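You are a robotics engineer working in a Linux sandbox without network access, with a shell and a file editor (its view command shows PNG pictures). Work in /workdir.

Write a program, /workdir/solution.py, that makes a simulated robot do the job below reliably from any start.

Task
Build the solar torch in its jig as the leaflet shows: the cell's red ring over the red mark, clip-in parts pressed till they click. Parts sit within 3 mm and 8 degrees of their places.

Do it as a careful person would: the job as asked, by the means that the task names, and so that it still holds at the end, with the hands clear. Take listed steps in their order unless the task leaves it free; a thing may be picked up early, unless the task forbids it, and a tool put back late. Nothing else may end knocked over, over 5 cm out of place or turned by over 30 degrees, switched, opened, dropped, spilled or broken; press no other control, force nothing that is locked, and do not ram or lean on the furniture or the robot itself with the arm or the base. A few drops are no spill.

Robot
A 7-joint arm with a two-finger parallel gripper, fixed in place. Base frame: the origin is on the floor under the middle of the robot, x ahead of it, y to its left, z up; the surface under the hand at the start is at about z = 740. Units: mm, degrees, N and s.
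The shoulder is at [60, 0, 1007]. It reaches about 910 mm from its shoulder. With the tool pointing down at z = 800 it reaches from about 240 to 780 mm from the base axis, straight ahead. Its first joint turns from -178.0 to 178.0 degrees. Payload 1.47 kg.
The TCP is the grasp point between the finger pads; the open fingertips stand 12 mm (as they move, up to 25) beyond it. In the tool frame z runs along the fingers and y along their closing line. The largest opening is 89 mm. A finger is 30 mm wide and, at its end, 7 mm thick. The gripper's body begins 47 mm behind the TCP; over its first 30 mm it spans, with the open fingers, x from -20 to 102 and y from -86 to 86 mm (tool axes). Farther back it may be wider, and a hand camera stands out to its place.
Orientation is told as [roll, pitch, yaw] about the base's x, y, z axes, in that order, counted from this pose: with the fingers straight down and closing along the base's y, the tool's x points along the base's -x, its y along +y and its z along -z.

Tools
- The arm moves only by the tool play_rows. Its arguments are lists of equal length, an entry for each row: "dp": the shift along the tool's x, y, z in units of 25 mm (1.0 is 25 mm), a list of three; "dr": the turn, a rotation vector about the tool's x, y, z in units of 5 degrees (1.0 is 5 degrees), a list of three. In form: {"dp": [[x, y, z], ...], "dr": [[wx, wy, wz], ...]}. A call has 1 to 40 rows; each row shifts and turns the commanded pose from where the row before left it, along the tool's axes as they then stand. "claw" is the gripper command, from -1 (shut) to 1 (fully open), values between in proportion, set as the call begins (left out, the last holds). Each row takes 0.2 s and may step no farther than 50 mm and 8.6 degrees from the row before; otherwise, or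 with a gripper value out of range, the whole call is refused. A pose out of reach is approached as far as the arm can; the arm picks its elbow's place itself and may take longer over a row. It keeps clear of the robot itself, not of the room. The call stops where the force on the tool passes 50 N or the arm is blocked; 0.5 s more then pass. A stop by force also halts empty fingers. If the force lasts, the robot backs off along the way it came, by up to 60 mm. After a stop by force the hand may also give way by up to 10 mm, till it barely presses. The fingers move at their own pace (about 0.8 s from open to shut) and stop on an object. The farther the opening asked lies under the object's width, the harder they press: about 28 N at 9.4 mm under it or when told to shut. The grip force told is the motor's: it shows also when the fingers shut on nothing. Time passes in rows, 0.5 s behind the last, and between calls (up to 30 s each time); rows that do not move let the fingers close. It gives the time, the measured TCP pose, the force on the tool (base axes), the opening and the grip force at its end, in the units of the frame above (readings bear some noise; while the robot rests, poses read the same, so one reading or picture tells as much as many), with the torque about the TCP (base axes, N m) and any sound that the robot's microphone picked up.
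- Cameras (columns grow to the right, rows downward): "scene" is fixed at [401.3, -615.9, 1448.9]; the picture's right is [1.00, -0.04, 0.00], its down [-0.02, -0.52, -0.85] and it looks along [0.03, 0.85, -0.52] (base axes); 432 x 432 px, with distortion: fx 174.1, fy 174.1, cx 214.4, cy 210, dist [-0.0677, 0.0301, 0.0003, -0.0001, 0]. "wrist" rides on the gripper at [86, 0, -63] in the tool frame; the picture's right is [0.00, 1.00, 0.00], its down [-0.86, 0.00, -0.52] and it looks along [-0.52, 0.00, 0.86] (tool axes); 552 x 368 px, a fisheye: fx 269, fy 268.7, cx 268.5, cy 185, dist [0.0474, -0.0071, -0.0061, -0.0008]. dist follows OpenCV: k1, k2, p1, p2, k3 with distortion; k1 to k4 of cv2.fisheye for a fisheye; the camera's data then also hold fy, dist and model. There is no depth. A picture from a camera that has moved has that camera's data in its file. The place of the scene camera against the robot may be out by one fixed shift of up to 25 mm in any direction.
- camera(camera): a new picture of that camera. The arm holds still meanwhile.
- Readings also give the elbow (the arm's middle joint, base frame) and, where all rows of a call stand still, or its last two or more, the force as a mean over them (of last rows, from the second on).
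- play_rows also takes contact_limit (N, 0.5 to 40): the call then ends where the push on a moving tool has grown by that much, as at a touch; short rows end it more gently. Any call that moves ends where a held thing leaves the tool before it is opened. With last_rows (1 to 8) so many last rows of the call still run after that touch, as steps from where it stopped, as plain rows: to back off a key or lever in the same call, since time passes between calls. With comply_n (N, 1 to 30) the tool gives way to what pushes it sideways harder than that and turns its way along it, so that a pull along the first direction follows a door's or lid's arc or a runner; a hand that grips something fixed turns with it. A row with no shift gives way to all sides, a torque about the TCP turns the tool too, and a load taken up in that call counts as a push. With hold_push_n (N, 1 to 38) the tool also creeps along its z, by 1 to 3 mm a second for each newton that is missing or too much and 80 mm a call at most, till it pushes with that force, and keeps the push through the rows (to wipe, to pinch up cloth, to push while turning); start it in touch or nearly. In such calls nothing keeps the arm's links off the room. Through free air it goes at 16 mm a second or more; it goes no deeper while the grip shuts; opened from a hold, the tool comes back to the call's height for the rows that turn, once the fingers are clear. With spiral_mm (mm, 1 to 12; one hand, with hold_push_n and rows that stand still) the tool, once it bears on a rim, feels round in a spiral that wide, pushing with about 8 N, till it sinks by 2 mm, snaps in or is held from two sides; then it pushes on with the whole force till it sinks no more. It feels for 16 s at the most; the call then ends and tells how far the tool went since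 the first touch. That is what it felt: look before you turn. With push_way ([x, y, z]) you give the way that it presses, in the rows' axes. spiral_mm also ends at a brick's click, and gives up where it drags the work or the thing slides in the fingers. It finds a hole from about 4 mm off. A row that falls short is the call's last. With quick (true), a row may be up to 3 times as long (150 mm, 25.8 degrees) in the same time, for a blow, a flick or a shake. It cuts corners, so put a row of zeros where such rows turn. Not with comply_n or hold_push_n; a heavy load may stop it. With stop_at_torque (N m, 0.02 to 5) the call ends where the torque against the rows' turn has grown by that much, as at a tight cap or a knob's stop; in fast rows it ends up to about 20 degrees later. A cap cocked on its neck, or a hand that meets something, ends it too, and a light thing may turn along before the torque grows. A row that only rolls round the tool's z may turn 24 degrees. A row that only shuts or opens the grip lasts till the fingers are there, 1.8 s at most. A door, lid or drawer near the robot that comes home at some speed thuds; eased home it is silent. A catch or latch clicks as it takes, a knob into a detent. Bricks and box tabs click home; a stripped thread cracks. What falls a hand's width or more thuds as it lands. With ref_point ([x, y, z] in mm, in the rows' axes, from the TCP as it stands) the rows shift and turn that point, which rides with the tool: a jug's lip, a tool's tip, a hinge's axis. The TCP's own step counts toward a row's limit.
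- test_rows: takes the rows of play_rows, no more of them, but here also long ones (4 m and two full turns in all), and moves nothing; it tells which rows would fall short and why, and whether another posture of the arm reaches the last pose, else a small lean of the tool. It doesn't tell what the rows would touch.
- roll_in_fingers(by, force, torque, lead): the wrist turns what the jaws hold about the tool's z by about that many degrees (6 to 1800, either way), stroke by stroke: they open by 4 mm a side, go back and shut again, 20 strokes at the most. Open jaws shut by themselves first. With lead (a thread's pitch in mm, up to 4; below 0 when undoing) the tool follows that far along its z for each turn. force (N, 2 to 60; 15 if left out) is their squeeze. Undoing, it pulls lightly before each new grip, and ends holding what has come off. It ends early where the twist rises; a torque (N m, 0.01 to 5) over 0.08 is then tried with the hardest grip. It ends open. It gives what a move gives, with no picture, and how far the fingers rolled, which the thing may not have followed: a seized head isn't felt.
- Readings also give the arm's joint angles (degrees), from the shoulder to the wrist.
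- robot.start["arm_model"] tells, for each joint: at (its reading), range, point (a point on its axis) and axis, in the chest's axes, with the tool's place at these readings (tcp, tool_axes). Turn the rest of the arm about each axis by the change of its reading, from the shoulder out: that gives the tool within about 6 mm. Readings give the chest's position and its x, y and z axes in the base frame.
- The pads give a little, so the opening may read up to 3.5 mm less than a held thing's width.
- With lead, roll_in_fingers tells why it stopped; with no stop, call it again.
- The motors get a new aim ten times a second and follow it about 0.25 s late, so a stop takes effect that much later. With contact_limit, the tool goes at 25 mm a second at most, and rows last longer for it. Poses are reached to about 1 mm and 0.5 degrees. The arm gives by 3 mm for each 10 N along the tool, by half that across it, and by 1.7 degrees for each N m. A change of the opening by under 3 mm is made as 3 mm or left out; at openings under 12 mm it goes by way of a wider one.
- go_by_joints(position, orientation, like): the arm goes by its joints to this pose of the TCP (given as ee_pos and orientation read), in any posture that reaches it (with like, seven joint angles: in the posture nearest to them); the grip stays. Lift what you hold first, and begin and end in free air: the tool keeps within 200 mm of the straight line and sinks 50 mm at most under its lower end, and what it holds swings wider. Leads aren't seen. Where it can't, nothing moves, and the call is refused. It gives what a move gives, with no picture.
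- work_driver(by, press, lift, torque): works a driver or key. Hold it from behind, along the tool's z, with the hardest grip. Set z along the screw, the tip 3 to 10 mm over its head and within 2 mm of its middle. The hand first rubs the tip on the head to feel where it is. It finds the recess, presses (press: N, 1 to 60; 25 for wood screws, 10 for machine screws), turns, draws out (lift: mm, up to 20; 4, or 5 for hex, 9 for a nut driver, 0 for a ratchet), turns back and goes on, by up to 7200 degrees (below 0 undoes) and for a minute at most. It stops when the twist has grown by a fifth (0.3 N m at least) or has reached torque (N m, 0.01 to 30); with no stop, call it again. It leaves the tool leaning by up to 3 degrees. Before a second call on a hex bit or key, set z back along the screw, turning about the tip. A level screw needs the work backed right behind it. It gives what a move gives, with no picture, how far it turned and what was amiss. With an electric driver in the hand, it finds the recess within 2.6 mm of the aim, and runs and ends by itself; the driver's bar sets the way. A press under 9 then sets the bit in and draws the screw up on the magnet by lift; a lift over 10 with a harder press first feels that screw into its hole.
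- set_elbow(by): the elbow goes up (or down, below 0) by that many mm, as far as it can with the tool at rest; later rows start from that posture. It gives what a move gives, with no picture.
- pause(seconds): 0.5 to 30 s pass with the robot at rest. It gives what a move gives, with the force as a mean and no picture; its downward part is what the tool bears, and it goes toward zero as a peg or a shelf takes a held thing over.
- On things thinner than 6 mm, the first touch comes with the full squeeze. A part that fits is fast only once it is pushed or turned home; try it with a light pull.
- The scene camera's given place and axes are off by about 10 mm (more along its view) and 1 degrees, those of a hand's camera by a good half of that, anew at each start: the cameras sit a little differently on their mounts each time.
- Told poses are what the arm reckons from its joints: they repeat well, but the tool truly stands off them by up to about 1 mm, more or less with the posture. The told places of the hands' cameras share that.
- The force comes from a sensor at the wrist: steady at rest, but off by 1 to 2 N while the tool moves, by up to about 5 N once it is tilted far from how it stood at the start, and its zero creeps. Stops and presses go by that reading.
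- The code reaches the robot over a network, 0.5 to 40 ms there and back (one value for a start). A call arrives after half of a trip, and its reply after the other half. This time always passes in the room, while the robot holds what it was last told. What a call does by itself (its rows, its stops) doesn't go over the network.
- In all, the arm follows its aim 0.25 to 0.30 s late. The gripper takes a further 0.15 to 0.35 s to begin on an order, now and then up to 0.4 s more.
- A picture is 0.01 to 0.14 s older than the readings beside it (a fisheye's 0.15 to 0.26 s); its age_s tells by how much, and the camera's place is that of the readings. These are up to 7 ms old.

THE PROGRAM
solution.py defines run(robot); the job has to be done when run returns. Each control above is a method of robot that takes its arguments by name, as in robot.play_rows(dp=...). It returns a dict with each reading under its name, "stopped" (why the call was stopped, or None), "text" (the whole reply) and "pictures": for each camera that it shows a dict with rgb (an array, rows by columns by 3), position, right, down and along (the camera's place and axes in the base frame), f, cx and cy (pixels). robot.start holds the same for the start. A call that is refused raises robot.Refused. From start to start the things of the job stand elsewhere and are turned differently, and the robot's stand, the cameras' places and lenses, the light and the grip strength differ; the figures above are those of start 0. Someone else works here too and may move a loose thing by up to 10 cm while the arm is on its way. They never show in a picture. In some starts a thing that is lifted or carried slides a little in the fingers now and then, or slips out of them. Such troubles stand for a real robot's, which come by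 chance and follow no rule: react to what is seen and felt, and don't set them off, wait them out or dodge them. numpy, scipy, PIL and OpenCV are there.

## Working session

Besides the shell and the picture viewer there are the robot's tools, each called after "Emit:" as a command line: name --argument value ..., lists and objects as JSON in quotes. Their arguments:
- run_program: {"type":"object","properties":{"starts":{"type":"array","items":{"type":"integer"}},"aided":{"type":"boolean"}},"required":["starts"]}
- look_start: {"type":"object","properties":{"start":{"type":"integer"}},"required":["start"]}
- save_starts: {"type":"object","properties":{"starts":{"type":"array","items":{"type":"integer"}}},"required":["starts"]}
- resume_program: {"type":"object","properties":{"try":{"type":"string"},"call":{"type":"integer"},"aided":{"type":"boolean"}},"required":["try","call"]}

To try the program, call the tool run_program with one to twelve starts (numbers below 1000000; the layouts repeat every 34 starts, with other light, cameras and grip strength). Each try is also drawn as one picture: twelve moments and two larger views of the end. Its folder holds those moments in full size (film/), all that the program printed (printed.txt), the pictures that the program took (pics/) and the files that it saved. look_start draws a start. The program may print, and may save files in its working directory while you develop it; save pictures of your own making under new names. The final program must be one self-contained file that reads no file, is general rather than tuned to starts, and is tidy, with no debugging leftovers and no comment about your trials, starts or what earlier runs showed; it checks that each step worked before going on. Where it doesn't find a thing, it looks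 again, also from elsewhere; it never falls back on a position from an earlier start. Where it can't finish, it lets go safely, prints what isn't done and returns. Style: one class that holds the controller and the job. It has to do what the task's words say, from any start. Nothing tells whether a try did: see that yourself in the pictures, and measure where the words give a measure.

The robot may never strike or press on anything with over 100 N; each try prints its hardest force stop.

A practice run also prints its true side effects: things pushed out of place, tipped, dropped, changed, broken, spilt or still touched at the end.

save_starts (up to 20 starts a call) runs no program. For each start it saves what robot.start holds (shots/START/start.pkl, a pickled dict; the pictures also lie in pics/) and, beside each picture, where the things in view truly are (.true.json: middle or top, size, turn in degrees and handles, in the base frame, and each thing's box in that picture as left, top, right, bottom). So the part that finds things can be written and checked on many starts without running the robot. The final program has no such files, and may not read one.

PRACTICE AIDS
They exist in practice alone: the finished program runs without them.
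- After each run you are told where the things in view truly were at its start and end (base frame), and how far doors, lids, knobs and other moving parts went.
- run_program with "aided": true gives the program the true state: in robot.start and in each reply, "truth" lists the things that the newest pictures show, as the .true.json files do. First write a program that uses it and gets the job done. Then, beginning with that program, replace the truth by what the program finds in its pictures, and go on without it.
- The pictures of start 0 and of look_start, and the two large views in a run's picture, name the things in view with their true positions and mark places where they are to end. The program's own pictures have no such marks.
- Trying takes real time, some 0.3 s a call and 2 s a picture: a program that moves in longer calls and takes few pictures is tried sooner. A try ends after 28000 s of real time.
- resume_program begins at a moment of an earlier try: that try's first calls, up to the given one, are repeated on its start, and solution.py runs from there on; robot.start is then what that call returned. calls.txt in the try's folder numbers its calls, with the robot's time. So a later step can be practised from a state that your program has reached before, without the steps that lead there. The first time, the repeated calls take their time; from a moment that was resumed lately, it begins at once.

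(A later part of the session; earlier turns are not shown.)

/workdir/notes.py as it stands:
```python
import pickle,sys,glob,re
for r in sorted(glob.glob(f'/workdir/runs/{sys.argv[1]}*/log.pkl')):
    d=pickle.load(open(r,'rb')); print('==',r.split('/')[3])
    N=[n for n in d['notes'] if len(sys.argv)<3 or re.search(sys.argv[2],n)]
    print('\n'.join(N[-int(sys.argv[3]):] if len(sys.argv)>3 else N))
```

View /workdir/runs/038_start41/film.png

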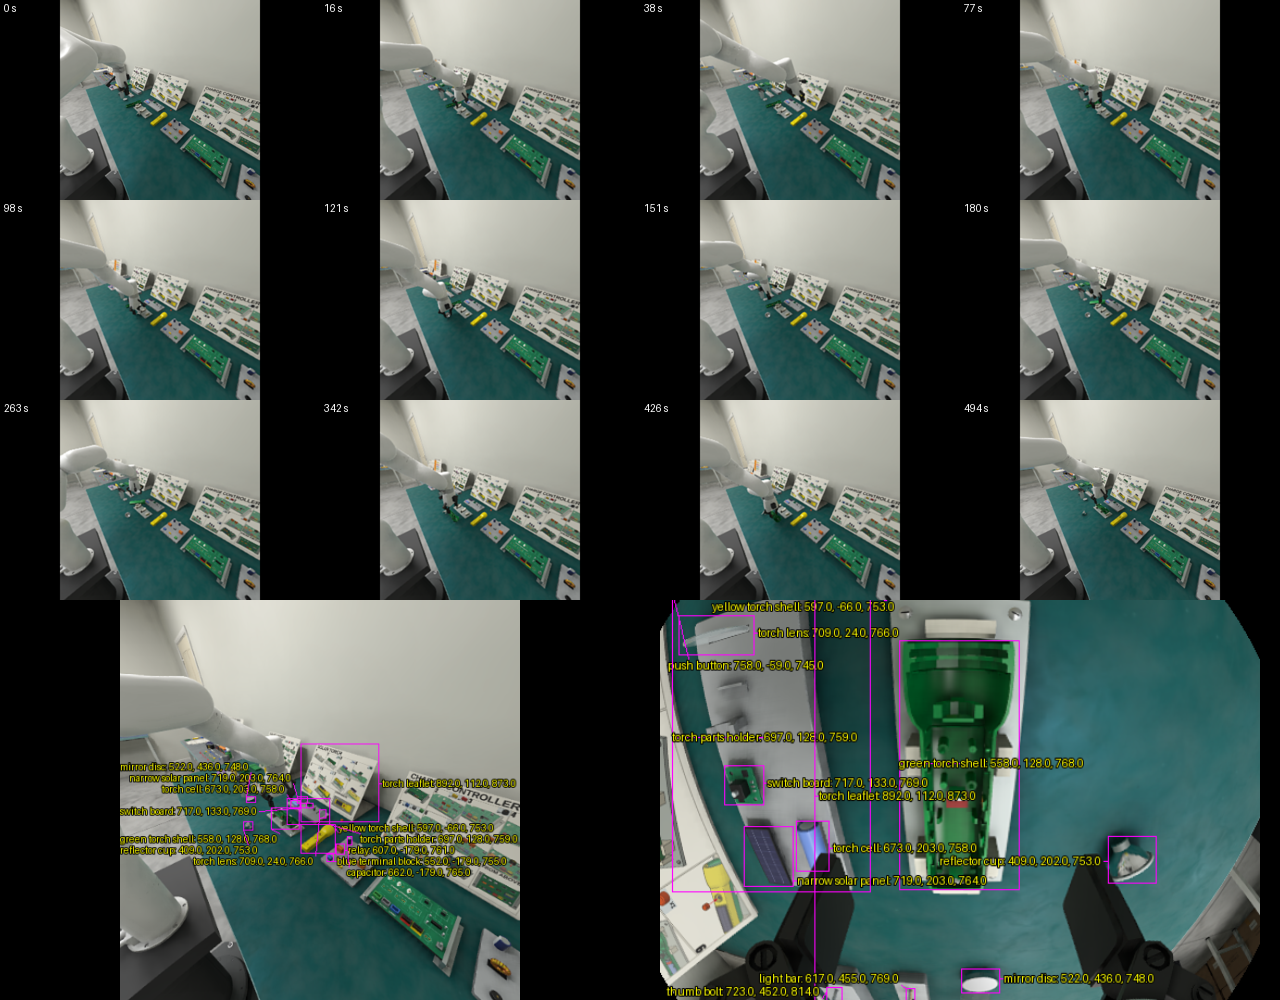

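Emit:
resume_program --try "037_start43" --call 204 --aided true

```text
start 43: the program ran to its end; ended at 765 s after 153 calls; force stops 0; side effects: none; picture: runs/039_start43/film.png
truly, at the start (base frame, mm): green torch shell middle [628.0, 264.0, 751.0], turned 5.0 degrees; switch board middle [689.0, 81.0, 769.0], turned -84.0 degrees; reflector cup middle [604.0, 28.0, 760.0], turned -180.0 degrees; torch lens middle [692.0, -28.0, 766.0], turned -84.0 degrees; torch cell middle [638.0, 146.0, 758.0], turned 96.0 degrees; yellow torch shell middle [544.0, -119.0, 753.0], turned -17.0 degrees; narrow solar panel middle [684.0, 151.0, 764.0], turned -84.0 degrees; lantern globe middle [522.0, 468.0, 777.0], turned -90.0 degrees; mirror disc middle [522.0, 386.0, 748.0], turned -90.0 degrees
truly, at the end (base frame, mm): green torch shell middle [558.0, 78.0, 768.0], turned -90.0 degrees; switch board middle [558.0, 63.0, 786.0], turned -90.0 degrees; reflector cup middle [443.0, 47.0, 753.0], turned -165.0 degrees; torch lens middle [692.0, -28.0, 766.0], turned -84.0 degrees; torch cell middle [558.0, 118.0, 774.0], turned -90.0 degrees; yellow torch shell middle [544.0, -119.0, 753.0], turned -17.0 degrees; narrow solar panel middle [685.0, 204.0, 750.0], turned -4.0 degrees; push button middle [678.0, 325.0, 745.0], turned -50.0 degrees; torch parts holder middle [670.0, 74.0, 759.0], turned -84.0 degrees; torch leaflet middle [866.0, 69.0, 873.0], turned -93.0 degrees; blue terminal block middle [552.0, -229.0, 755.0], turned -90.0 degrees; mirror disc middle [522.0, 386.0, 748.0], turned -90.0 degrees; relay middle [607.0, -229.0, 761.0], turned -90.0 degrees; capacitor middle [662.0, -229.0, 765.0], turned -90.0 degrees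; light bar middle [617.0, 405.0, 769.0], turned -90.0 degrees; thumb bolt middle [723.0, 402.0, 814.0], turned -90.0 degrees
Trying again: the switch board is no longer where it was.
Trying again: the switch board is no longer where it was.
OK switch board
```

Emit:
resume_program --try "037_start35" --call 318 --aided true

```text
start 35: the program ran to its end; ended at 1121 s after 309 calls; force stops 0; side effects: none; picture: runs/040_start35/film.png
truly, at the start (base frame, mm): green torch shell middle [313.0, -536.0, 751.0], turned -92.0 degrees; switch board middle [133.0, -667.0, 769.0], turned 180.0 degrees; reflector cup middle [-24.0, -701.0, 753.0], turned 42.0 degrees; torch lens middle [24.0, -659.0, 766.0], turned 180.0 degrees; torch cell middle [203.0, -623.0, 758.0], turned 0.0 degrees; yellow torch shell middle [-81.0, -548.0, 753.0], turned -96.0 degrees; narrow solar panel middle [203.0, -669.0, 764.0], turned 180.0 degrees; push button middle [-17.0, -585.0, 745.0], turned -43.0 degrees; blue terminal block middle [-179.0, -502.0, 755.0], turned 180.0 degrees; relay middle [-180.0, -557.0, 761.0], turned 180.0 degrees; yellow fuse middle [-229.0, -502.0, 755.0], turned 180.0 degrees; torch parts holder middle [128.0, -647.0, 759.0], turned 180.0 degrees; capacitor middle [-180.0, -612.0, 765.0], turned -180.0 degrees; grey terminal block middle [-229.0, -557.0, 755.0], turned 180.0 degrees; component holder middle [-230.0, -557.0, 746.0], turned -180.0 degrees; capacitor middle [-230.0, -612.0, 765.0], turned 0.0 degrees
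truly, at the end (base frame, mm): green torch shell middle [127.0, -507.0, 768.0], turned 180.0 degrees; switch board middle [112.0, -507.0, 786.0], turned 180.0 degrees; reflector cup middle [69.0, -507.0, 780.0], turned 179.0 degrees; torch lens middle [51.0, -507.0, 780.0], turned -179.0 degrees; torch cell middle [167.0, -507.0, 774.0], turned 180.0 degrees; yellow torch shell middle [-81.0, -548.0, 753.0], turned -96.0 degrees; narrow solar panel middle [202.0, -669.0, 764.0], turned -180.0 degrees; push button middle [-17.0, -585.0, 745.0], turned -43.0 degrees; torch parts holder middle [127.0, -647.0, 759.0], turned -180.0 degrees; mirror disc middle [436.0, -472.0, 748.0], turned -180.0 degrees; torch leaflet middle [242.0, -823.0, 873.0], turned 179.0 degrees; capacitor middle [-180.0, -612.0, 765.0], turned -180.0 degrees; light bar middle [454.0, -567.0, 769.0], turned -180.0 degrees; thumb bolt middle [451.0, -673.0, 814.0], turned -180.0 degrees; component holder middle [-230.0, -557.0, 746.0], turned -180.0 degrees; light bar middle [496.0, -567.0, 769.0], turned -180.0 degrees
OK lens
```

Emit:
resume_program --try "037_start45" --call 474 --aided true

```text
start 45: the program ran to its end; ended at 1135 s after 49 calls; force stops 0; side effects: none; picture: runs/041_start45/film.png
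truly, at the start (base frame, mm): green torch shell middle [280.0, -481.0, 751.0], turned -77.0 degrees; switch board middle [59.0, -682.0, 769.0], turned -176.0 degrees; reflector cup middle [50.0, -579.0, 753.0], turned 119.0 degrees; torch lens middle [-50.0, -681.0, 766.0], turned -176.0 degrees; torch cell middle [126.0, -632.0, 758.0], turned 4.0 degrees; yellow torch shell middle [-136.0, -639.0, 753.0], turned 105.0 degrees; narrow solar panel middle [129.0, -678.0, 764.0], turned -176.0 degrees; push button middle [88.0, -484.0, 753.0], turned 115.0 degrees; mirror disc middle [386.0, -472.0, 748.0], turned -180.0 degrees; lantern globe middle [468.0, -472.0, 777.0], turned 180.0 degrees; light bar middle [404.0, -567.0, 769.0], turned -180.0 degrees; light bar middle [446.0, -567.0, 769.0], turned -180.0 degrees; lamp core middle [543.0, -472.0, 759.0], turned -172.0 degrees; light bar middle [488.0, -567.0, 769.0], turned -180.0 degrees; thumb bolt middle [401.0, -673.0, 814.0], turned -180.0 degrees; light bar holder middle [467.0, -567.0, 749.0], turned -180.0 degrees
truly, at the end (base frame, mm): green torch shell middle [77.0, -507.0, 768.0], turned -180.0 degrees; yellow torch shell middle [77.0, -507.0, 793.0], turned -179.0 degrees; narrow solar panel middle [127.0, -716.0, 741.0], turned -176.0 degrees; push button middle [161.0, -396.0, 745.0], turned 115.0 degrees; torch parts holder middle [53.0, -663.0, 759.0], turned -176.0 degrees; mirror disc middle [386.0, -472.0, 748.0], turned -180.0 degrees; torch leaflet middle [115.0, -847.0, 873.0], turned -180.0 degrees; thumb bolt middle [401.0, -673.0, 814.0], turned -180.0 degrees; blue terminal block middle [-229.0, -502.0, 755.0], turned 180.0 degrees; relay middle [-230.0, -557.0, 761.0],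 turned 180.0 degrees; capacitor middle [-230.0, -612.0, 765.0], turned -180.0 degrees; lantern globe middle [468.0, -472.0, 777.0], turned 180.0 degrees; light bar holder middle [467.0, -567.0, 749.0], turned -180.0 degrees; thumb bolt middle [453.0, -673.0, 814.0], turned -180.0 degrees; grey terminal block middle [-279.0, -557.0, 755.0], turned 180.0 degrees; component holder middle [-280.0, -557.0, 746.0], turned -180.0 degrees
FAILED the solar panel was not found
```

```bash
cd /workdir && for r in 039 040 041; do python3 notes.py $r | cut -c1-150 | head -40; done
```

```text
== 039_start43
211 looked switch board 0.92 (1.6 100.6 25.4 y-171.1 p-0.3 r-130.1)
217 looked switch board 0.97 (1.6 100.7 25.4 y-170.8 p-0.3 r-130.0)
223 looked switch board 0.93 (1.6 100.7 25.1 y8.8 p0.4 r129.9)
243 grip switch board 2.5 31.4 False 31 43 (-0.0 25.5 -1.1 y42.9 p90.0 r-47.1) 40
247 last look (0.8 -0.1 -0.2 y-0.2 p0.2 r-0.0) 1.0
258 aside (-76.0 -128.0 14.7 y45.0 p-0.0 r60.1) 30
273 looked switch board 0.81 (-82.3 -122.2 -0.3 y-134.5 p0.7 r0.5)
273 grip switch board 2.5 0.2 True 12 24 (0.0 0.0 30.9 y-0.0 p-0.0 r180.0) 0
277 last look (-0.2 0.2 0.0 y-0.1 p-0.0 r0.0) 0.1
277 !! Miss the switch board is no longer where it was
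285 looked switch board 0.83 (-82.4 -122.2 -0.5 y-134.4 p1.0 r-0.0)
291 looked switch board 0.84 (-82.4 -122.4 -0.2 y-134.3 p-0.4 r-0.4)
291 grip switch board 2.5 15.2 True 12 24 (0.0 0.0 30.9 y-0.0 p-0.0 r180.0) 0
295 last look (0.3 0.1 0.0 y-0.1 p-0.0 r0.0) 0.09
295 !! Miss the switch board is no longer where it was
303 looked switch board 0.84 (-82.4 -122.3 -0.3 y-134.6 p0.1 r0.1)
309 looked switch board 0.82 (-82.3 -122.3 -0.3 y-134.5 p0.7 r0.6)
309 grip switch board 2.5 20.1 False 12 24 (0.0 0.0 30.9 y90.0 p-0.0 r180.0) 0
313 last look (0.1 -0.2 0.0 y-0.0 p-0.0 r0.0) 0.87
321 aside (-76.0 -128.0 3.0 y-0.0 p0.0 r-0.0) 0
334 looked switch board 0.83 (-76.5 -128.0 -0.1 y-179.6 p0.3 r-0.4)
334 grip switch board 2.5 0.3 True 12 24 (0.0 0.0 30.9 y-0.0 p-0.0 r180.0) 0
338 last look (0.3 0.1 0.0 y-0.1 p-0.0 r0.0) 0.73
348 held switch board 1.3 0.0 0.68
351 lowered 0 0 (-0.1 0.8 0.1 y0.1 p0.0 r0.2) 4.5 None
357 torch (-1.2 0.5 40.0 y0.1 p-0.0 r0.0) 0.9
357 seated switch board (0.3 0.4 0.0 y-0.1 p0.1 r-0.1) 0.72
== 040_start35
325 looked lens 0.66 (84.4 88.7 11.1 y-85.5 p-65.0 r0.0)
333 looked lens 0.67 (83.3 87.7 10.2 y-96.6 p-62.1 r0.0)
339 grip lens 2.5 26.4 False 46 58 (26.6 0.4 10.4 y-180.0 p-37.5 r-180.0) 26
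343 last look (0.9 -1.0 -1.7 y0.0 p0.0 r0.0) 0.44
355 held lens -0.9 0.0 0.41
360 lowered 0 0 (-0.9 0.2 9.1 y-0.2 p0.1 r-0.1) -24.2 None
362 held lens 2.1 0.0 0.42
369 lowered 1 0 (1.2 -0.1 8.4 y0.2 p0.0 r-0.0) -23.2 None
371 held lens 4.3 0.0 0.45
378 lowered -1 0 (-1.1 0.3 4.9 y0.3 p-0.1 r-0.2) -23.1 None
384 looked lens 0.84 (134.3 157.5 5.1 y-174.4 p70.0 r0.0)
386 looked lens 0.8 (129.9 156.7 5.1 y-174.4 p70.0 r0.0)
413 grip lens 1.9 26.9 False 46 58 (-27.7 -0.0 6.9 y-180.0 p45.0 r180.0) 25
417 last look (-0.3 -0.4 -0.9 y0.0 p-0.0 r0.0) 0.76
426 held lens -1.3 0.0 0.56
430 lowered 0 0 (-0.4 -0.3 11.3 y0.1 p0.0 r0.1) -25.2 None
432 held lens -1.3 0.0 0.59
437 lowered 1 0 (1.1 -0.4 11.3 y0.1 p-0.2 r0.1) -25.2 None
439 held lens -1.4 0.0 0.59
444 lowered -1 0 (-0.7 -0.2 11.3 y-0.1 p0.0 r0.0) -25.2 None
446 held lens -1.3 0.0 0.6
452 lowered 0 1 (0.1 0.8 11.2 y0.3 p0.0 r-0.3) -25.3 None
454 held lens -1.3 0.0 0.55
460 lowered 0 -1 (-0.1 -1.1 11.2 y0.1 p-0.1 r0.1) -25.3 None
462 held lens -1.2 0.0 0.52
469 lowered 2 0 (2.7 0.3 11.2 y-0.0 p0.0 r0.0) -25.3 None
471 held lens -1.2 0.0 0.57
478 lowered -2 0 (-2.5 0.4 11.2 y-0.2 p-0.1 r0.2) -25.3 None
480 held lens -1.1 0.0 0.52
486 lowered 3 0 (3.3 -0.0 10.7 y0.0 p0.0 r-0.4) -25.8 None
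488 held lens -1.1 0.0 0.52
492 lowered -3 0 (-3.2 0.0 11.1 y-0.2 p0.1 r-0.1) -25.3 None
494 aside (0.0 -112.0 6.4 y2.1 p90.0 r180.0) 45
509 looked lens 0.84 (0.4 -112.7 0.2 y-40.1 p-86.3 r0.0)
569 grip lens 1.0 27.1 False 46 58 (26.9 0.0 8.9 y0.0 p37.5 r-180.0) 56
573 last look (-0.0 -0.1 0.7 y-0.0 p-0.0 r0.0) 0.82
584 held lens 0.9 0.0 0.78
589 lowered 0 0 (-1.0 -0.5 3.3 y0.1 p-0.0 r-0.2) -28.1 None
595 looked lens 0.68 (106.4 152.2 26.0 y0.0 p-0.0 r0.0)
== 041_start45
481 looked solar panel 0.59 (-49.3 207.9 1.9 y-176.0 p-0.3 r176.7)
487 looked solar panel 0.52 (-49.0 209.6 4.4 y-175.8 p0.7 r-166.4)
499 looked solar panel 0.5 (-49.0 209.3 3.2 y4.0 p-0.1 r173.1)
505 looked solar panel 0.0 (-37.2 0.1 56.7 y0.7 p-0.3 r-2.1)
517 looked solar panel 0.54 (-48.7 209.4 3.7 y4.3 p0.5 r171.0)
523 looked solar panel 0.0 (-36.8 -0.2 56.8 y0.6 p0.0 r-2.2)
523 !! Trouble the solar panel was not found
```

```bash
cd /workdir && wc -l src/*.py && cat build.sh && cat src/a_head.py src/b_shapes.py
```

```text
  258 src/a_head.py
  276 src/b_shapes.py
  168 src/c_parts.py
  264 src/d_ctrl.py
  339 src/e_survey.py
  280 src/f_handle.py
  111 src/g_job.py
    4 src/z_run.py
 1700 total
#!/bin/bash
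# dev build: production source (without its run) + hooks + body.py
cd /workdir; cat $(ls src/*.py | grep -v z_run) devhook.py devlib.py ${1:-body.py} > solution.py; python3 -m py_compile solution.py
"""Builds the solar torch in its jig, guided by the wrist camera and the force sensor.

Frames: the torch's x runs from its tail to its head, z points up and the origin lies in the middle
of the plane in which the two shells meet. Poses are 4x4 matrices; units are mm, degrees and N.
"""
from functools import partial
from itertools import product
from types import SimpleNamespace

import cv2
import numpy as np
from scipy.ndimage import gaussian_filter1d
from scipy.spatial import ConvexHull
from scipy.spatial.transform import Rotation

DOWN = np.diag([-1.0, 1.0, -1.0])
UP = np.array([0.0, 0.0, 1.0])
CAMERA = np.array([[0.0, -0.8558, -0.5173, 86.1],      # the wrist camera in the tool's frame
                   [1.0, 0.0, 0.0, 0.0],
                   [0.0, -0.5173, 0.8558, -62.7],
                   [0.0, 0.0, 0.0, 1.0]])
SHOULDER = np.array([60.0, 0.0, 1007.0])
REACH = 642.0                 # from the shoulder to the wrist, with the elbow still a little bent
OPEN = 89.0
CLEAR_HEIGHT = 120.0
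TALLEST = 70.0                # no thing of the kit stands higher over the bench
LEAN = 63.0
ENOUGH_ROOM = 2.5
UNSEEN = 0.5                  # what a point out of sight counts for in a search by colour
SAG, DRIFT = 0.4, 0.16        # how far the arm gives, upward and outward, for each newton of pressing


# ---------------------------------------------------------------------------------- geometry

def turn(vector):
    """Rotation matrix of a rotation vector in degrees."""
    return cv2.Rodrigues(np.radians(np.asarray(vector, float)))[0]


def turn_vector(matrix):
    return np.degrees(Rotation.from_matrix(matrix).as_rotvec())


def pose(position=(0, 0, 0), yaw=0.0, pitch=0.0, rotation=None):
    out = np.eye(4)
    out[:3, :3] = turn([0, 0, yaw]) @ turn([0, pitch, 0]) if rotation is None else rotation
    out[:3, 3] = position
    return out


def shift(x=0.0, y=0.0, z=0.0):
    return pose((x, y, z))


def rolled(angle):
    return pose(rotation=turn([angle, 0, 0]))


def apply(frame, points):
    return np.asarray(points, float) @ frame[:3, :3].T + frame[:3, 3]


def inverse(frame):
    return pose(-frame[:3, :3].T @ frame[:3, 3], rotation=frame[:3, :3].T)


def heading(frame):
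    return float(np.degrees(np.arctan2(frame[1, 0], frame[0, 0])))


def wrap(angle):
    return (angle + 180.0) % 360.0 - 180.0


def unit(vectors):
    vectors = np.asarray(vectors, float)
    return vectors / (np.linalg.norm(vectors, axis=-1, keepdims=True) + 1e-12)


def along_axis(position, axis):
    """A frame with x along an axis and y level."""
    return pose(position, np.degrees(np.arctan2(axis[1], axis[0])), -elevation(axis))


def elevation(axis):
    return float(np.degrees(np.arctan2(axis[2], np.hypot(axis[0], axis[1]))))


def hand(position, yaw, pitch=0.0):
    """Pose of the tool. With yaw 0 its camera stands on the -x side and looks towards +x."""
    return pose(position, yaw, pitch) @ pose(rotation=DOWN)


def tip_depth(gap):
    """How far the fingertips stand beyond the TCP at this opening."""
    return np.sqrt(55.0 ** 2 - (gap / 2 - 9.0) ** 2) - 29.85


def azimuth(position):
    return float(np.degrees(np.arctan2(position[1] - SHOULDER[1], position[0] - SHOULDER[0])))


def outward(position):
    return unit((position - SHOULDER) * [1, 1, 0])


def overreach(tool):
    """How much too short the arm is for a pose of the tool."""
    position, along, out = tool[:3, 3], tool[:3, 2], outward(tool[:3, 3])
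    wrist = position - 247 * along - 76 * unit(out - (out @ along) * along)
    return max(0.0, np.linalg.norm(wrist - SHOULDER) - REACH)


def within_reach(tool):
    """The same pose or, where the arm is too short for it, one that leans outward about the fingertips."""
    tips = pose(apply(tool, (0, 0, 22)))
    for _ in range(4):
        lean = np.cross(outward(tips[:3, 3]), UP) * min(10.0, overreach(tool) / 4.7)
        tool = tips @ pose(rotation=turn(lean)) @ inverse(tips) @ tool
    return tool


def yaw_and_lean(tool):
    """Splits the tool's turn into a yaw and a lean from the upright."""
    axis = np.cross(UP, -tool[:3, 2])
    lean = unit(axis) * np.degrees(np.arctan2(np.linalg.norm(axis), -tool[2, 2]))
    return heading(turn(-lean) @ tool[:3, :3] @ DOWN), lean


def lean_of(tool):
    return float(np.degrees(np.arccos(np.clip(-tool[2, 2], -1, 1))))


def wrist_angle(tool):
    """The angle that the last joint takes at this pose of the tool."""
    return wrap(azimuth(tool[:3, 3]) + 180.0 - yaw_and_lean(tool)[0])


def easier(tool):
    """The same pose, or the one turned half round where that keeps the last joint off its end."""
    return tool if abs(wrist_angle(tool)) < 150 else tool @ pose(yaw=180)


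# ----------------------------------------------------------------------------------- cameras

def project(view, points):
    """Pixels of points that are given in the camera's own axes."""
    radius = np.hypot(points[..., 0], points[..., 1]) + 1e-9
    k = view.dist
    if view.fisheye:
        angle = np.arctan2(radius, points[..., 2])
        a2 = angle * angle
        bent = angle * (1 + a2 * (k[0] + a2 * (k[1] + a2 * (k[2] + a2 * k[3]))))
    else:
        slope = np.minimum(radius / np.maximum(points[..., 2], 1e-6), 3.0)
        bent = slope * (1 + k[0] * slope ** 2 + k[1] * slope ** 4)
    return points[..., :2] * (bent / radius)[..., None] * view.focal + view.centre


def pixels(view, points):
    """Pixels of points that are given in the base frame."""
    return project(view, (np.asarray(points, float) - view.pose[:3, 3]) @ view.pose[:3, :3])


def rays(view, where):
    """Directions, in the base frame, of pixels of the wrist camera."""
    plane = (np.asarray(where, float) - view.centre) / view.focal
    bent = np.linalg.norm(plane, axis=-1, keepdims=True) + 1e-9
    angle, k = bent, view.dist
    for _ in range(6):
        a2 = angle * angle
        angle = bent / (1 + a2 * (k[0] + a2 * (k[1] + a2 * (k[2] + a2 * k[3]))))
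    return np.concatenate([plane * np.sin(angle) / bent, np.cos(angle)], -1) @ view.pose[:3, :3].T


def sample(image, where, outside=0.0):
    where = np.asarray(where, np.float32)
    grid = where if where.ndim == 3 else where[None]
    out = cv2.remap(image, grid[..., 0], grid[..., 1], cv2.INTER_LINEAR,
                    borderMode=cv2.BORDER_CONSTANT, borderValue=outside)
    return out if where.ndim == 3 else out[0]


def cue(view, name):
    """A picture in which one kind of surface stands out."""
    if name not in view.cues:
        red, green, blue = cv2.split(view.rgb)
        view.cues[name] = {
            "any": lambda: view.rgb,
            "light": lambda: red,
            "dark": lambda: -np.maximum(red, green),
            "red": lambda: red - np.maximum(green, blue),
            "yellow": lambda: (red + green) / 2 - blue,
            "green": lambda: green - (red + blue) / 2,
        }[name]()
    return view.cues[name]


def plan_view(view, image, frame, x_range, y_range, step):
    """The image as seen from above in the x-y plane of a frame, and where that is in sight."""
    xs, ys = np.meshgrid(np.arange(*x_range, step), np.arange(*y_range, step))
    where = pixels(view, apply(frame, np.dstack([xs, ys, np.zeros_like(xs)])))
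    return sample(image, where), sample(view.clear, where)


def best_views(views, point, count=4):
    """The numbers of the nearest views that have a point in plain sight."""
    in_sight = [k for k, view in enumerate(views)
                if sample(view.clear, pixels(view, point + 12 * np.vstack([np.eye(3), -np.eye(3)]))).mean() > 0.8]
    return sorted(in_sight, key=lambda k: np.linalg.norm(views[k].pose[:3, 3] - point))[:count]


def cover(view, name):
    """Per pixel, from 0 to 1: how much it looks like this material."""
    def ramp(value, low, high):
        return ((value - low) / (high - low)).clip(0, 1)

    if name not in view.covers:
        red, green, blue = cv2.split(cv2.GaussianBlur(view.rgb, (0, 0), 0.7) + 4)
        warm, cool = red / green, blue / green
        view.covers[name] = {
            "bench": lambda: ramp(warm, 0.8, 0.65) * ramp(np.abs(cool - 1), 0.4, 0.3),
            "other": lambda: 1 - cover(view, "bench"),
            "grey": lambda: ramp(warm, 0.65, 0.85) * ramp(cool, 0.5, 0.65) * ramp(red, 25, 50),
            "black": lambda: ramp(warm, 0.7, 0.85) * ramp(cool, 1.4, 1.25) * ramp(green, 70, 50),
            "yellow": lambda: ramp(cool, 0.65, 0.45) * ramp(warm, 0.75, 0.9) * ramp(warm, 1.5, 1.3),
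            "green": lambda: ramp(cool, 0.8, 0.62) * ramp(warm, 0.8, 0.65),
< truncated lines 276-303 >
...Loc(best)
        found.append((score, column, row, angles[which[row, column]]))
        cv2.circle(best, (column, row), int((size + 10) / step), -1, -1)
    return found


# ------------------------------------------------------------------------------------ shapes

def solid(corners, look="any", creases=True):
    """A convex body with its faces and edges; look names the cue that shows its outline."""
    corners = np.asarray(corners, float)
    hull = ConvexHull(corners)
    normals = hull.equations[:, :3]
    edges = [(np.delete(face, k), i, j) for i, face in enumerate(hull.simplices)
             for k, j in enumerate(hull.neighbors[i]) if j > i and normals[i] @ normals[j] < 0.99995]
    ends, left, right = (np.array(column) for column in zip(*edges))
    start, span = corners[ends[:, 0]], corners[ends[:, 1]] - corners[ends[:, 0]]
    counts = np.ceil(np.linalg.norm(span, axis=1) / 2.5).astype(int)
    owner = np.repeat(np.arange(len(counts)), counts)
    share = np.concatenate([(np.arange(n) + 0.5) / n for n in counts])
    _, distinct = np.unique(hull.equations.round(4), axis=0, return_index=True)
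    return SimpleNamespace(planes=hull.equations[distinct], corners=corners[hull.vertices], look=look,
                           creases=creases, points=start[owner] + span[owner] * share[:, None],
                           tangents=unit(span)[owner], left=normals[left][owner], right=normals[right][owner])


def box(xs, ys, zs, look="any", creases=True):
    return solid([(x, y, z) for x in xs for y in ys for z in zs], look, creases)


def turned(profile, look="any", arc=(0, 360), sides=32, creases=False):
    """A body of revolution about x, from pairs of x and radius."""
    angles = np.radians(np.linspace(*arc, sides + 1))
    return solid([(x, r * np.cos(a), r * np.sin(a)) for x, r in profile for a in angles], look, creases)


def line(corners, look, kind="step", closed=False, spacing=2.0):
    """Points along a level line. A step falls off to the right of its way; a ridge is a bright strip."""
    corners = np.asarray(corners, float)
    points, tangents = [], []
    for a, b in zip(corners, np.roll(corners, -1, 0) if closed else corners[1:]):
        count = max(1, int(round(np.linalg.norm(b - a) / spacing)))
        points.extend(a + (b - a) * (np.arange(count)[:, None] + 0.5) / count)
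        tangents.extend([unit(b - a)] * count)
    return SimpleNamespace(points=np.array(points), tangents=np.array(tangents),
                           outward=np.cross(tangents, UP), look=look, kind=kind)


def patch(xs, ys, z, look, kind="step", spacing=2.0):
    return line([(xs[0], ys[0], z), (xs[1], ys[0], z), (xs[1], ys[1], z), (xs[0], ys[1], z)],
                look, kind, True, spacing)


def ring(x, y, z, radius, look, kind="step", count=20):
    angles = np.linspace(0, 2 * np.pi, count, endpoint=False)
    reach = radius / np.cos(np.pi / count)
    return line([(x + reach * np.cos(a), y + reach * np.sin(a), z) for a in angles], look, kind, True, 99.0)


def hoop(x, radius, look, kind="step", count=40):
    """A circle about the x axis."""
    flat = ring(0, 0, 0, radius, look, kind, count)
    return SimpleNamespace(points=np.roll(flat.points, 1, 1) + [x, 0, 0], tangents=np.roll(flat.tangents, 1, 1),
                           outward=np.roll(flat.outward, 1, 1), look=look, kind=kind)


def shape(solids=(), lines=(), bulk=None):
    """A figure: bodies that show and hide edges, lines drawn on them, and the room that it takes."""
    solids = list(solids)
    return SimpleNamespace(solids=solids, lines=list(lines), bulk=list(solids if bulk is None else bulk))


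def fingers(gap, grown=0.0, look=None):
    """The fingers and their links in the tool's frame."""
    tip, inner, g = tip_depth(gap), gap / 2, grown
    return shape(part for s in (1, -1) for part in (
        box((-15 - g, 15 + g), (s * (inner - g), s * (inner + 6.5 + g)), (tip - 38, tip + g), look, False),
        box((-13 - g, 13 + g), (s * (inner + 5), s * (inner + 14 + g)), (tip - 40, tip - 16 + g), None),
        solid([(x, s * y, z) for x in (-20 - g, 20 + g) for y, z in (
            (inner + 2 - g, tip - 38 + g), (inner + 22 + g, tip - 38 + g), (inner + 42 + g, tip - 54),
            (inner + 42 + g, -80), (0, -80), (inner * 0.6, tip - 62))], None)))


def gripper(gap):
    """The bodies of the whole hand: fingers, palm, camera and wrist."""
    return fingers(gap).solids + [box((-22, 22), (-48, 48), (-80, -47)), box((20, 104), (-35, 35), (-95, -47)),
                                  box((-52, 52), (-52, 52), (-260, -80))]


def gather(things, points=()):
    """Bodies in their frames and loose points, merged for quick tests of distance."""
    bodies = [(body, frame) for solids, frame in things for body in solids]
    planes = [body.planes @ inverse(frame) for body, frame in bodies]
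    return SimpleNamespace(planes=np.vstack(planes), firsts=np.cumsum([0] + [len(p) for p in planes[:-1]]),
                           points=np.vstack([apply(frame, body.points[::2]) for body, frame in bodies]
                                            + [np.reshape(points, (-1, 3))]))


def distance(fixed, moving, frame):
    """About how far two gathered sets of bodies stand apart, the second of them in a frame."""
    def nearest(bodies, points):
        heights = points @ bodies.planes[:, :3].T + bodies.planes[:, 3]
        return np.maximum.reduceat(heights, bodies.firsts, 1).min()
    return min(nearest(fixed, apply(frame, moving.points)), nearest(moving, apply(inverse(frame), fixed.points)))


def lowest(bodies, frame):
    return min(apply(frame, body.corners)[:, 2].min() for body in bodies)


def depth_in(body, points):
    """How deep points lie in a body (below zero outside)."""
    return -(points @ body.planes[:, :3].T + body.planes[:, 3]).max(-1)


def hidden_by(body, points, eye):
    """Whether a body stands between the eye and points."""
    height = points @ body.planes[:, :3].T + body.planes[:, 3] + 0.1
    climb = body.planes[:, :3] @ eye + body.planes[:, 3] + 0.1 - height
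    share = -height / np.where(np.abs(climb) < 1e-9, 1e-9, climb)
    return (np.where(climb < 0, share, 0).max(1).clip(0) < np.where(climb >= 0, share, 1).min(1).clip(max=1))


def visible_edges(figure, frame, view, others):
    """The lines and the bodies' edges of a figure that show in a view."""
    eye = apply(inverse(frame), view.pose[:3, 3])
    found = [(part, None) for part in figure.lines]
    for body in figure.solids:
        if body.look is None:
            continue
        sight = unit(eye - body.points)
        left, right = (sight * body.left).sum(1), (sight * body.right).sum(1)
        sharp = (body.left * body.right).sum(1) < 0.8
        crease = body.creases & sharp & (left > 0.08) & (right > 0.08)
        for keep, look in ((left * right < 0, body.look), (crease, "any")):
            found.append((SimpleNamespace(points=body.points[keep], tangents=body.tangents[keep], look=look,
                                          outward=unit(body.left + body.right)[keep], kind="step"), body))
    groups = {}
    for part, owner in found:
        keep = np.ones(len(part.points), bool)
        for body in figure.solids:
            if body is not owner:
                keep &= ~hidden_by(body, part.points, eye)
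                if owner is not None:
                    keep &= depth_in(body, part.points) < -0.1
        groups.setdefault((part.look, part.kind), []).append(
            np.hstack([part.points, part.tangents, part.outward])[keep])
    for (look, kind), rows in groups.items():
        rows = np.vstack(rows)
        for other, place in others:
            local = apply(inverse(place) @ frame, rows[:, :3])
            other_eye = apply(inverse(place), view.pose[:3, 3])
            rows = rows[~np.any([hidden_by(body, local, other_eye) for body in other.bulk], 0)]
        if len(rows):
            yield rows, look, kind


def trace_edges(figure, frame, view, reach, others=()):
    """Looks for a figure's edges within reach (pixels) of where they should show.

    Returns a row for each point: its place on the figure, the pixel found, the normal and a weight.
    """
    result = [np.zeros((0, 8))]
    offsets = np.arange(-reach - 3, reach + 3.01, 0.5)
    for rows, look, kind in visible_edges(figure, frame, view, others):
        points = rows[:, :3]
        at = pixels(view, apply(frame, points))
        run = pixels(view, apply(frame, points + 0.2 * rows[:, 3:6])) - at
        along = unit(run)
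        normal = along[:, ::-1] * [1, -1]
        out = pixels(view, apply(frame, points + 0.2 * rows[:, 6:])) - at
        normal *= np.where((normal * out).sum(1) < 0, -1, 1)[:, None]
        keep = (sample(view.lit, at) > 0.99) & (np.linalg.norm(run, axis=1) > 0.04)
        if not keep.any():
            continue
        points, at, along, normal = points[keep], at[keep], along[keep], normal[keep]
        comb = at[:, None] + offsets[None, :, None] * normal[:, None]
        profile = sum(sample(cue(view, look), comb + k * along[:, None]) for k in (-1, 0, 1)) / 3
        if kind == "ridge":
            response = -12 * gaussian_filter1d(profile, 3.0, 1, order=2, mode="nearest", truncate=5)
        else:
            response = -2 * gaussian_filter1d(profile, 1.5, 1, order=1, mode="nearest")
            if look == "any":
                response = np.sqrt((response ** 2).mean(2))
        middle, before, after = response[:, 6:-6], response[:, 5:-7], response[:, 7:-5]
        peaks = np.where((middle >= before) & (middle > after), middle.clip(0), 0)
        best = (np.sqrt(peaks) * np.exp(-0.5 * (offsets[6:-6] / reach) ** 2)).argmax(1)
        index = np.arange(len(best)), best
        bend = np.minimum(before[index] - 2 * middle[index] + after[index], -1e-6)
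        found = offsets[6:-6][best] + (0.25 * (before[index] - after[index]) / bend).clip(-0.5, 0.5)
        weight = ((peaks[index] - 2.0) / 6.0).clip(0, 1)
        result.append(np.column_stack([points, at + found[:, None] * normal, normal, weight]))
    return np.vstack(result)


def unknown(view, things):
    """Per pixel: whether it shows neither a known thing nor the edge of a known plate."""
    known = np.zeros(view.clear.shape, np.uint8)
    for figure, frame in things:
        for body in figure.bulk:
            edges = pixels(view, apply(frame, body.points)).clip(-999, 999).astype(np.int32)
            if np.ptp(body.corners[:, 1]) > 70 > np.ptp(body.corners[:, 2]):
                for at in edges:
                    cv2.circle(known, at.tolist(), 1, 1, -1)
                continue
            for x in np.arange(body.corners[:, 0].min(), body.corners[:, 0].max(), 60):     # long edges show bent
                cv2.fillConvexPoly(known, cv2.convexHull(edges[np.abs(body.points[:, 0] - x - 30) < 34]), 1)
    return view.clear * (1 - cv2.dilate(known, np.ones((7, 7))))


def unexplained(view, things):
    """The edges in a picture that no known thing accounts for, as cosine and sine of their doubled angle."""
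    level = np.log(cv2.GaussianBlur(view.rgb[..., 0] + view.rgb[..., 1], (0, 0), 0.8) + 60)
    gx, gy = (cv2.Sobel(level, -1, *order) / 8 for order in ((1, 0), (0, 1)))
    weight = unknown(view, things) / (gx * gx + gy * gy + 0.035 ** 2)
    return np.dstack([gx * gx - gy * gy, 2 * gx * gy]) * weight[..., None]


def in_frames(points, centres, turns):
    """The same points in each of many frames."""
    return centres[:, None] + points @ turns.transpose(0, 2, 1)


def evolve(rate, images, centres, turns, levers, count):
    """Breeds the best of many middles and turns, on ever sharper images, and returns them as frames."""
    random = np.random.default_rng(0)
    for blur, spread, keep, cell in ((3.5, 2.5, 1000, 3), (2.5, 2.0, 600, 3), (2.0, 1.3, 400, 3), (1.5, 0.8, 200, 4),
                                     (1.0, 0.5, 100, 4), (1.0, 0, count, 6)):
        order = np.argsort(-rate([cv2.GaussianBlur(image, (0, 0), blur) for image in images], centres, turns))
        niche = np.round(np.hstack([centres, levers[1] * turns[:, :, 0]]) / cell)[order]
        best = np.repeat(order[np.sort(np.unique(niche, axis=0, return_index=True)[1])[:keep]], 12)
        jitter = (np.arange(len(best)) % 12 > 0)[:, None] * random.normal(0, spread, (2, len(best), 3))
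        centres, turns = centres[best] + jitter[0], turns[best] @ Rotation.from_rotvec(jitter[1] / levers).as_matrix()
    return [pose(centre, rotation=rotation) for centre, rotation in zip(centres[::12], turns[::12])]


def scatter(corners, spot, height, pitch, roll):
    """Many random middles and turns of a body that rests up to a height over a spot."""
    random, count = np.random.default_rng(1), 20000
    angles = np.column_stack([random.uniform(-180, 180, count), random.normal(0, (pitch, roll), (count, 2))])
    turns = Rotation.from_euler("ZYX", angles, degrees=True).as_matrix()
    centres = spot + random.uniform(-22, 22, (count, 3)) * [1, 1, 0]
    centres[:, 2] += height * random.uniform(size=count) ** 1.5 - (turns[:, 2] @ corners.T).min(1)
    return centres - turns @ corners.mean(0) * [1, 1, 0], turns


def search_circles(views, fields, circles, start):
    """The likeliest frames of a round part: its circles (x, radius, weight) have to follow edges in the pictures."""
    def rate(blurred, centres, turns):
        total = 0
        for (x, radius, weight), (view, field) in product(circles, zip(views, blurred)):
            at = pixels(view, in_frames(hoop(x, radius, None, count=24).points, centres, turns)).astype(np.float32)
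            u, v = np.moveaxis(np.roll(at, -1, 1) - np.roll(at, 1, 1), 2, 0)
            cosine, sine = np.moveaxis(sample(field, at), 2, 0)
            total += weight * (((v * v - u * u) * cosine - 2 * u * v * sine) / (u * u + v * v + 1.0)).mean(1)
        return total

    return [along_axis(frame[:3, 3], frame[:3, 0]) for frame in evolve(rate, fields, *start, (np.inf, 23, 23), 8)]


def inner_points(bodies):
    """Some points that lie just inside the edges of bodies."""
    points = np.vstack([body.points for body in bodies])
    middle, size = (points.max(0) + points.min(0)) / 2, np.ptp(points, axis=0) / 2
    return middle + (points[::len(points) // 50 + 1] - middle) * (1 - 2 / size).clip(0)


def filled(views, covers, points):
    """For each view, the share of points (along the last but one axis) that show a colour."""
    return [sample(image, pixels(view, points), UNSEEN).mean(-1) for view, image in zip(views, covers)]


def search_filled(views, covers, points, start):
    """The likeliest frames of a part whose inner points have to show its colour in every picture."""
    def rate(blurred, centres, turns):
        return sum(filled(views, blurred, in_frames(points, centres, turns)))

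    length, width, _ = np.ptp(points, axis=0) / 2
    covers = [np.maximum(image, UNSEEN * (1 - view.clear)) for view, image in zip(views, covers)]
    return evolve(rate, covers, *start, (width, length, length), 6)
```

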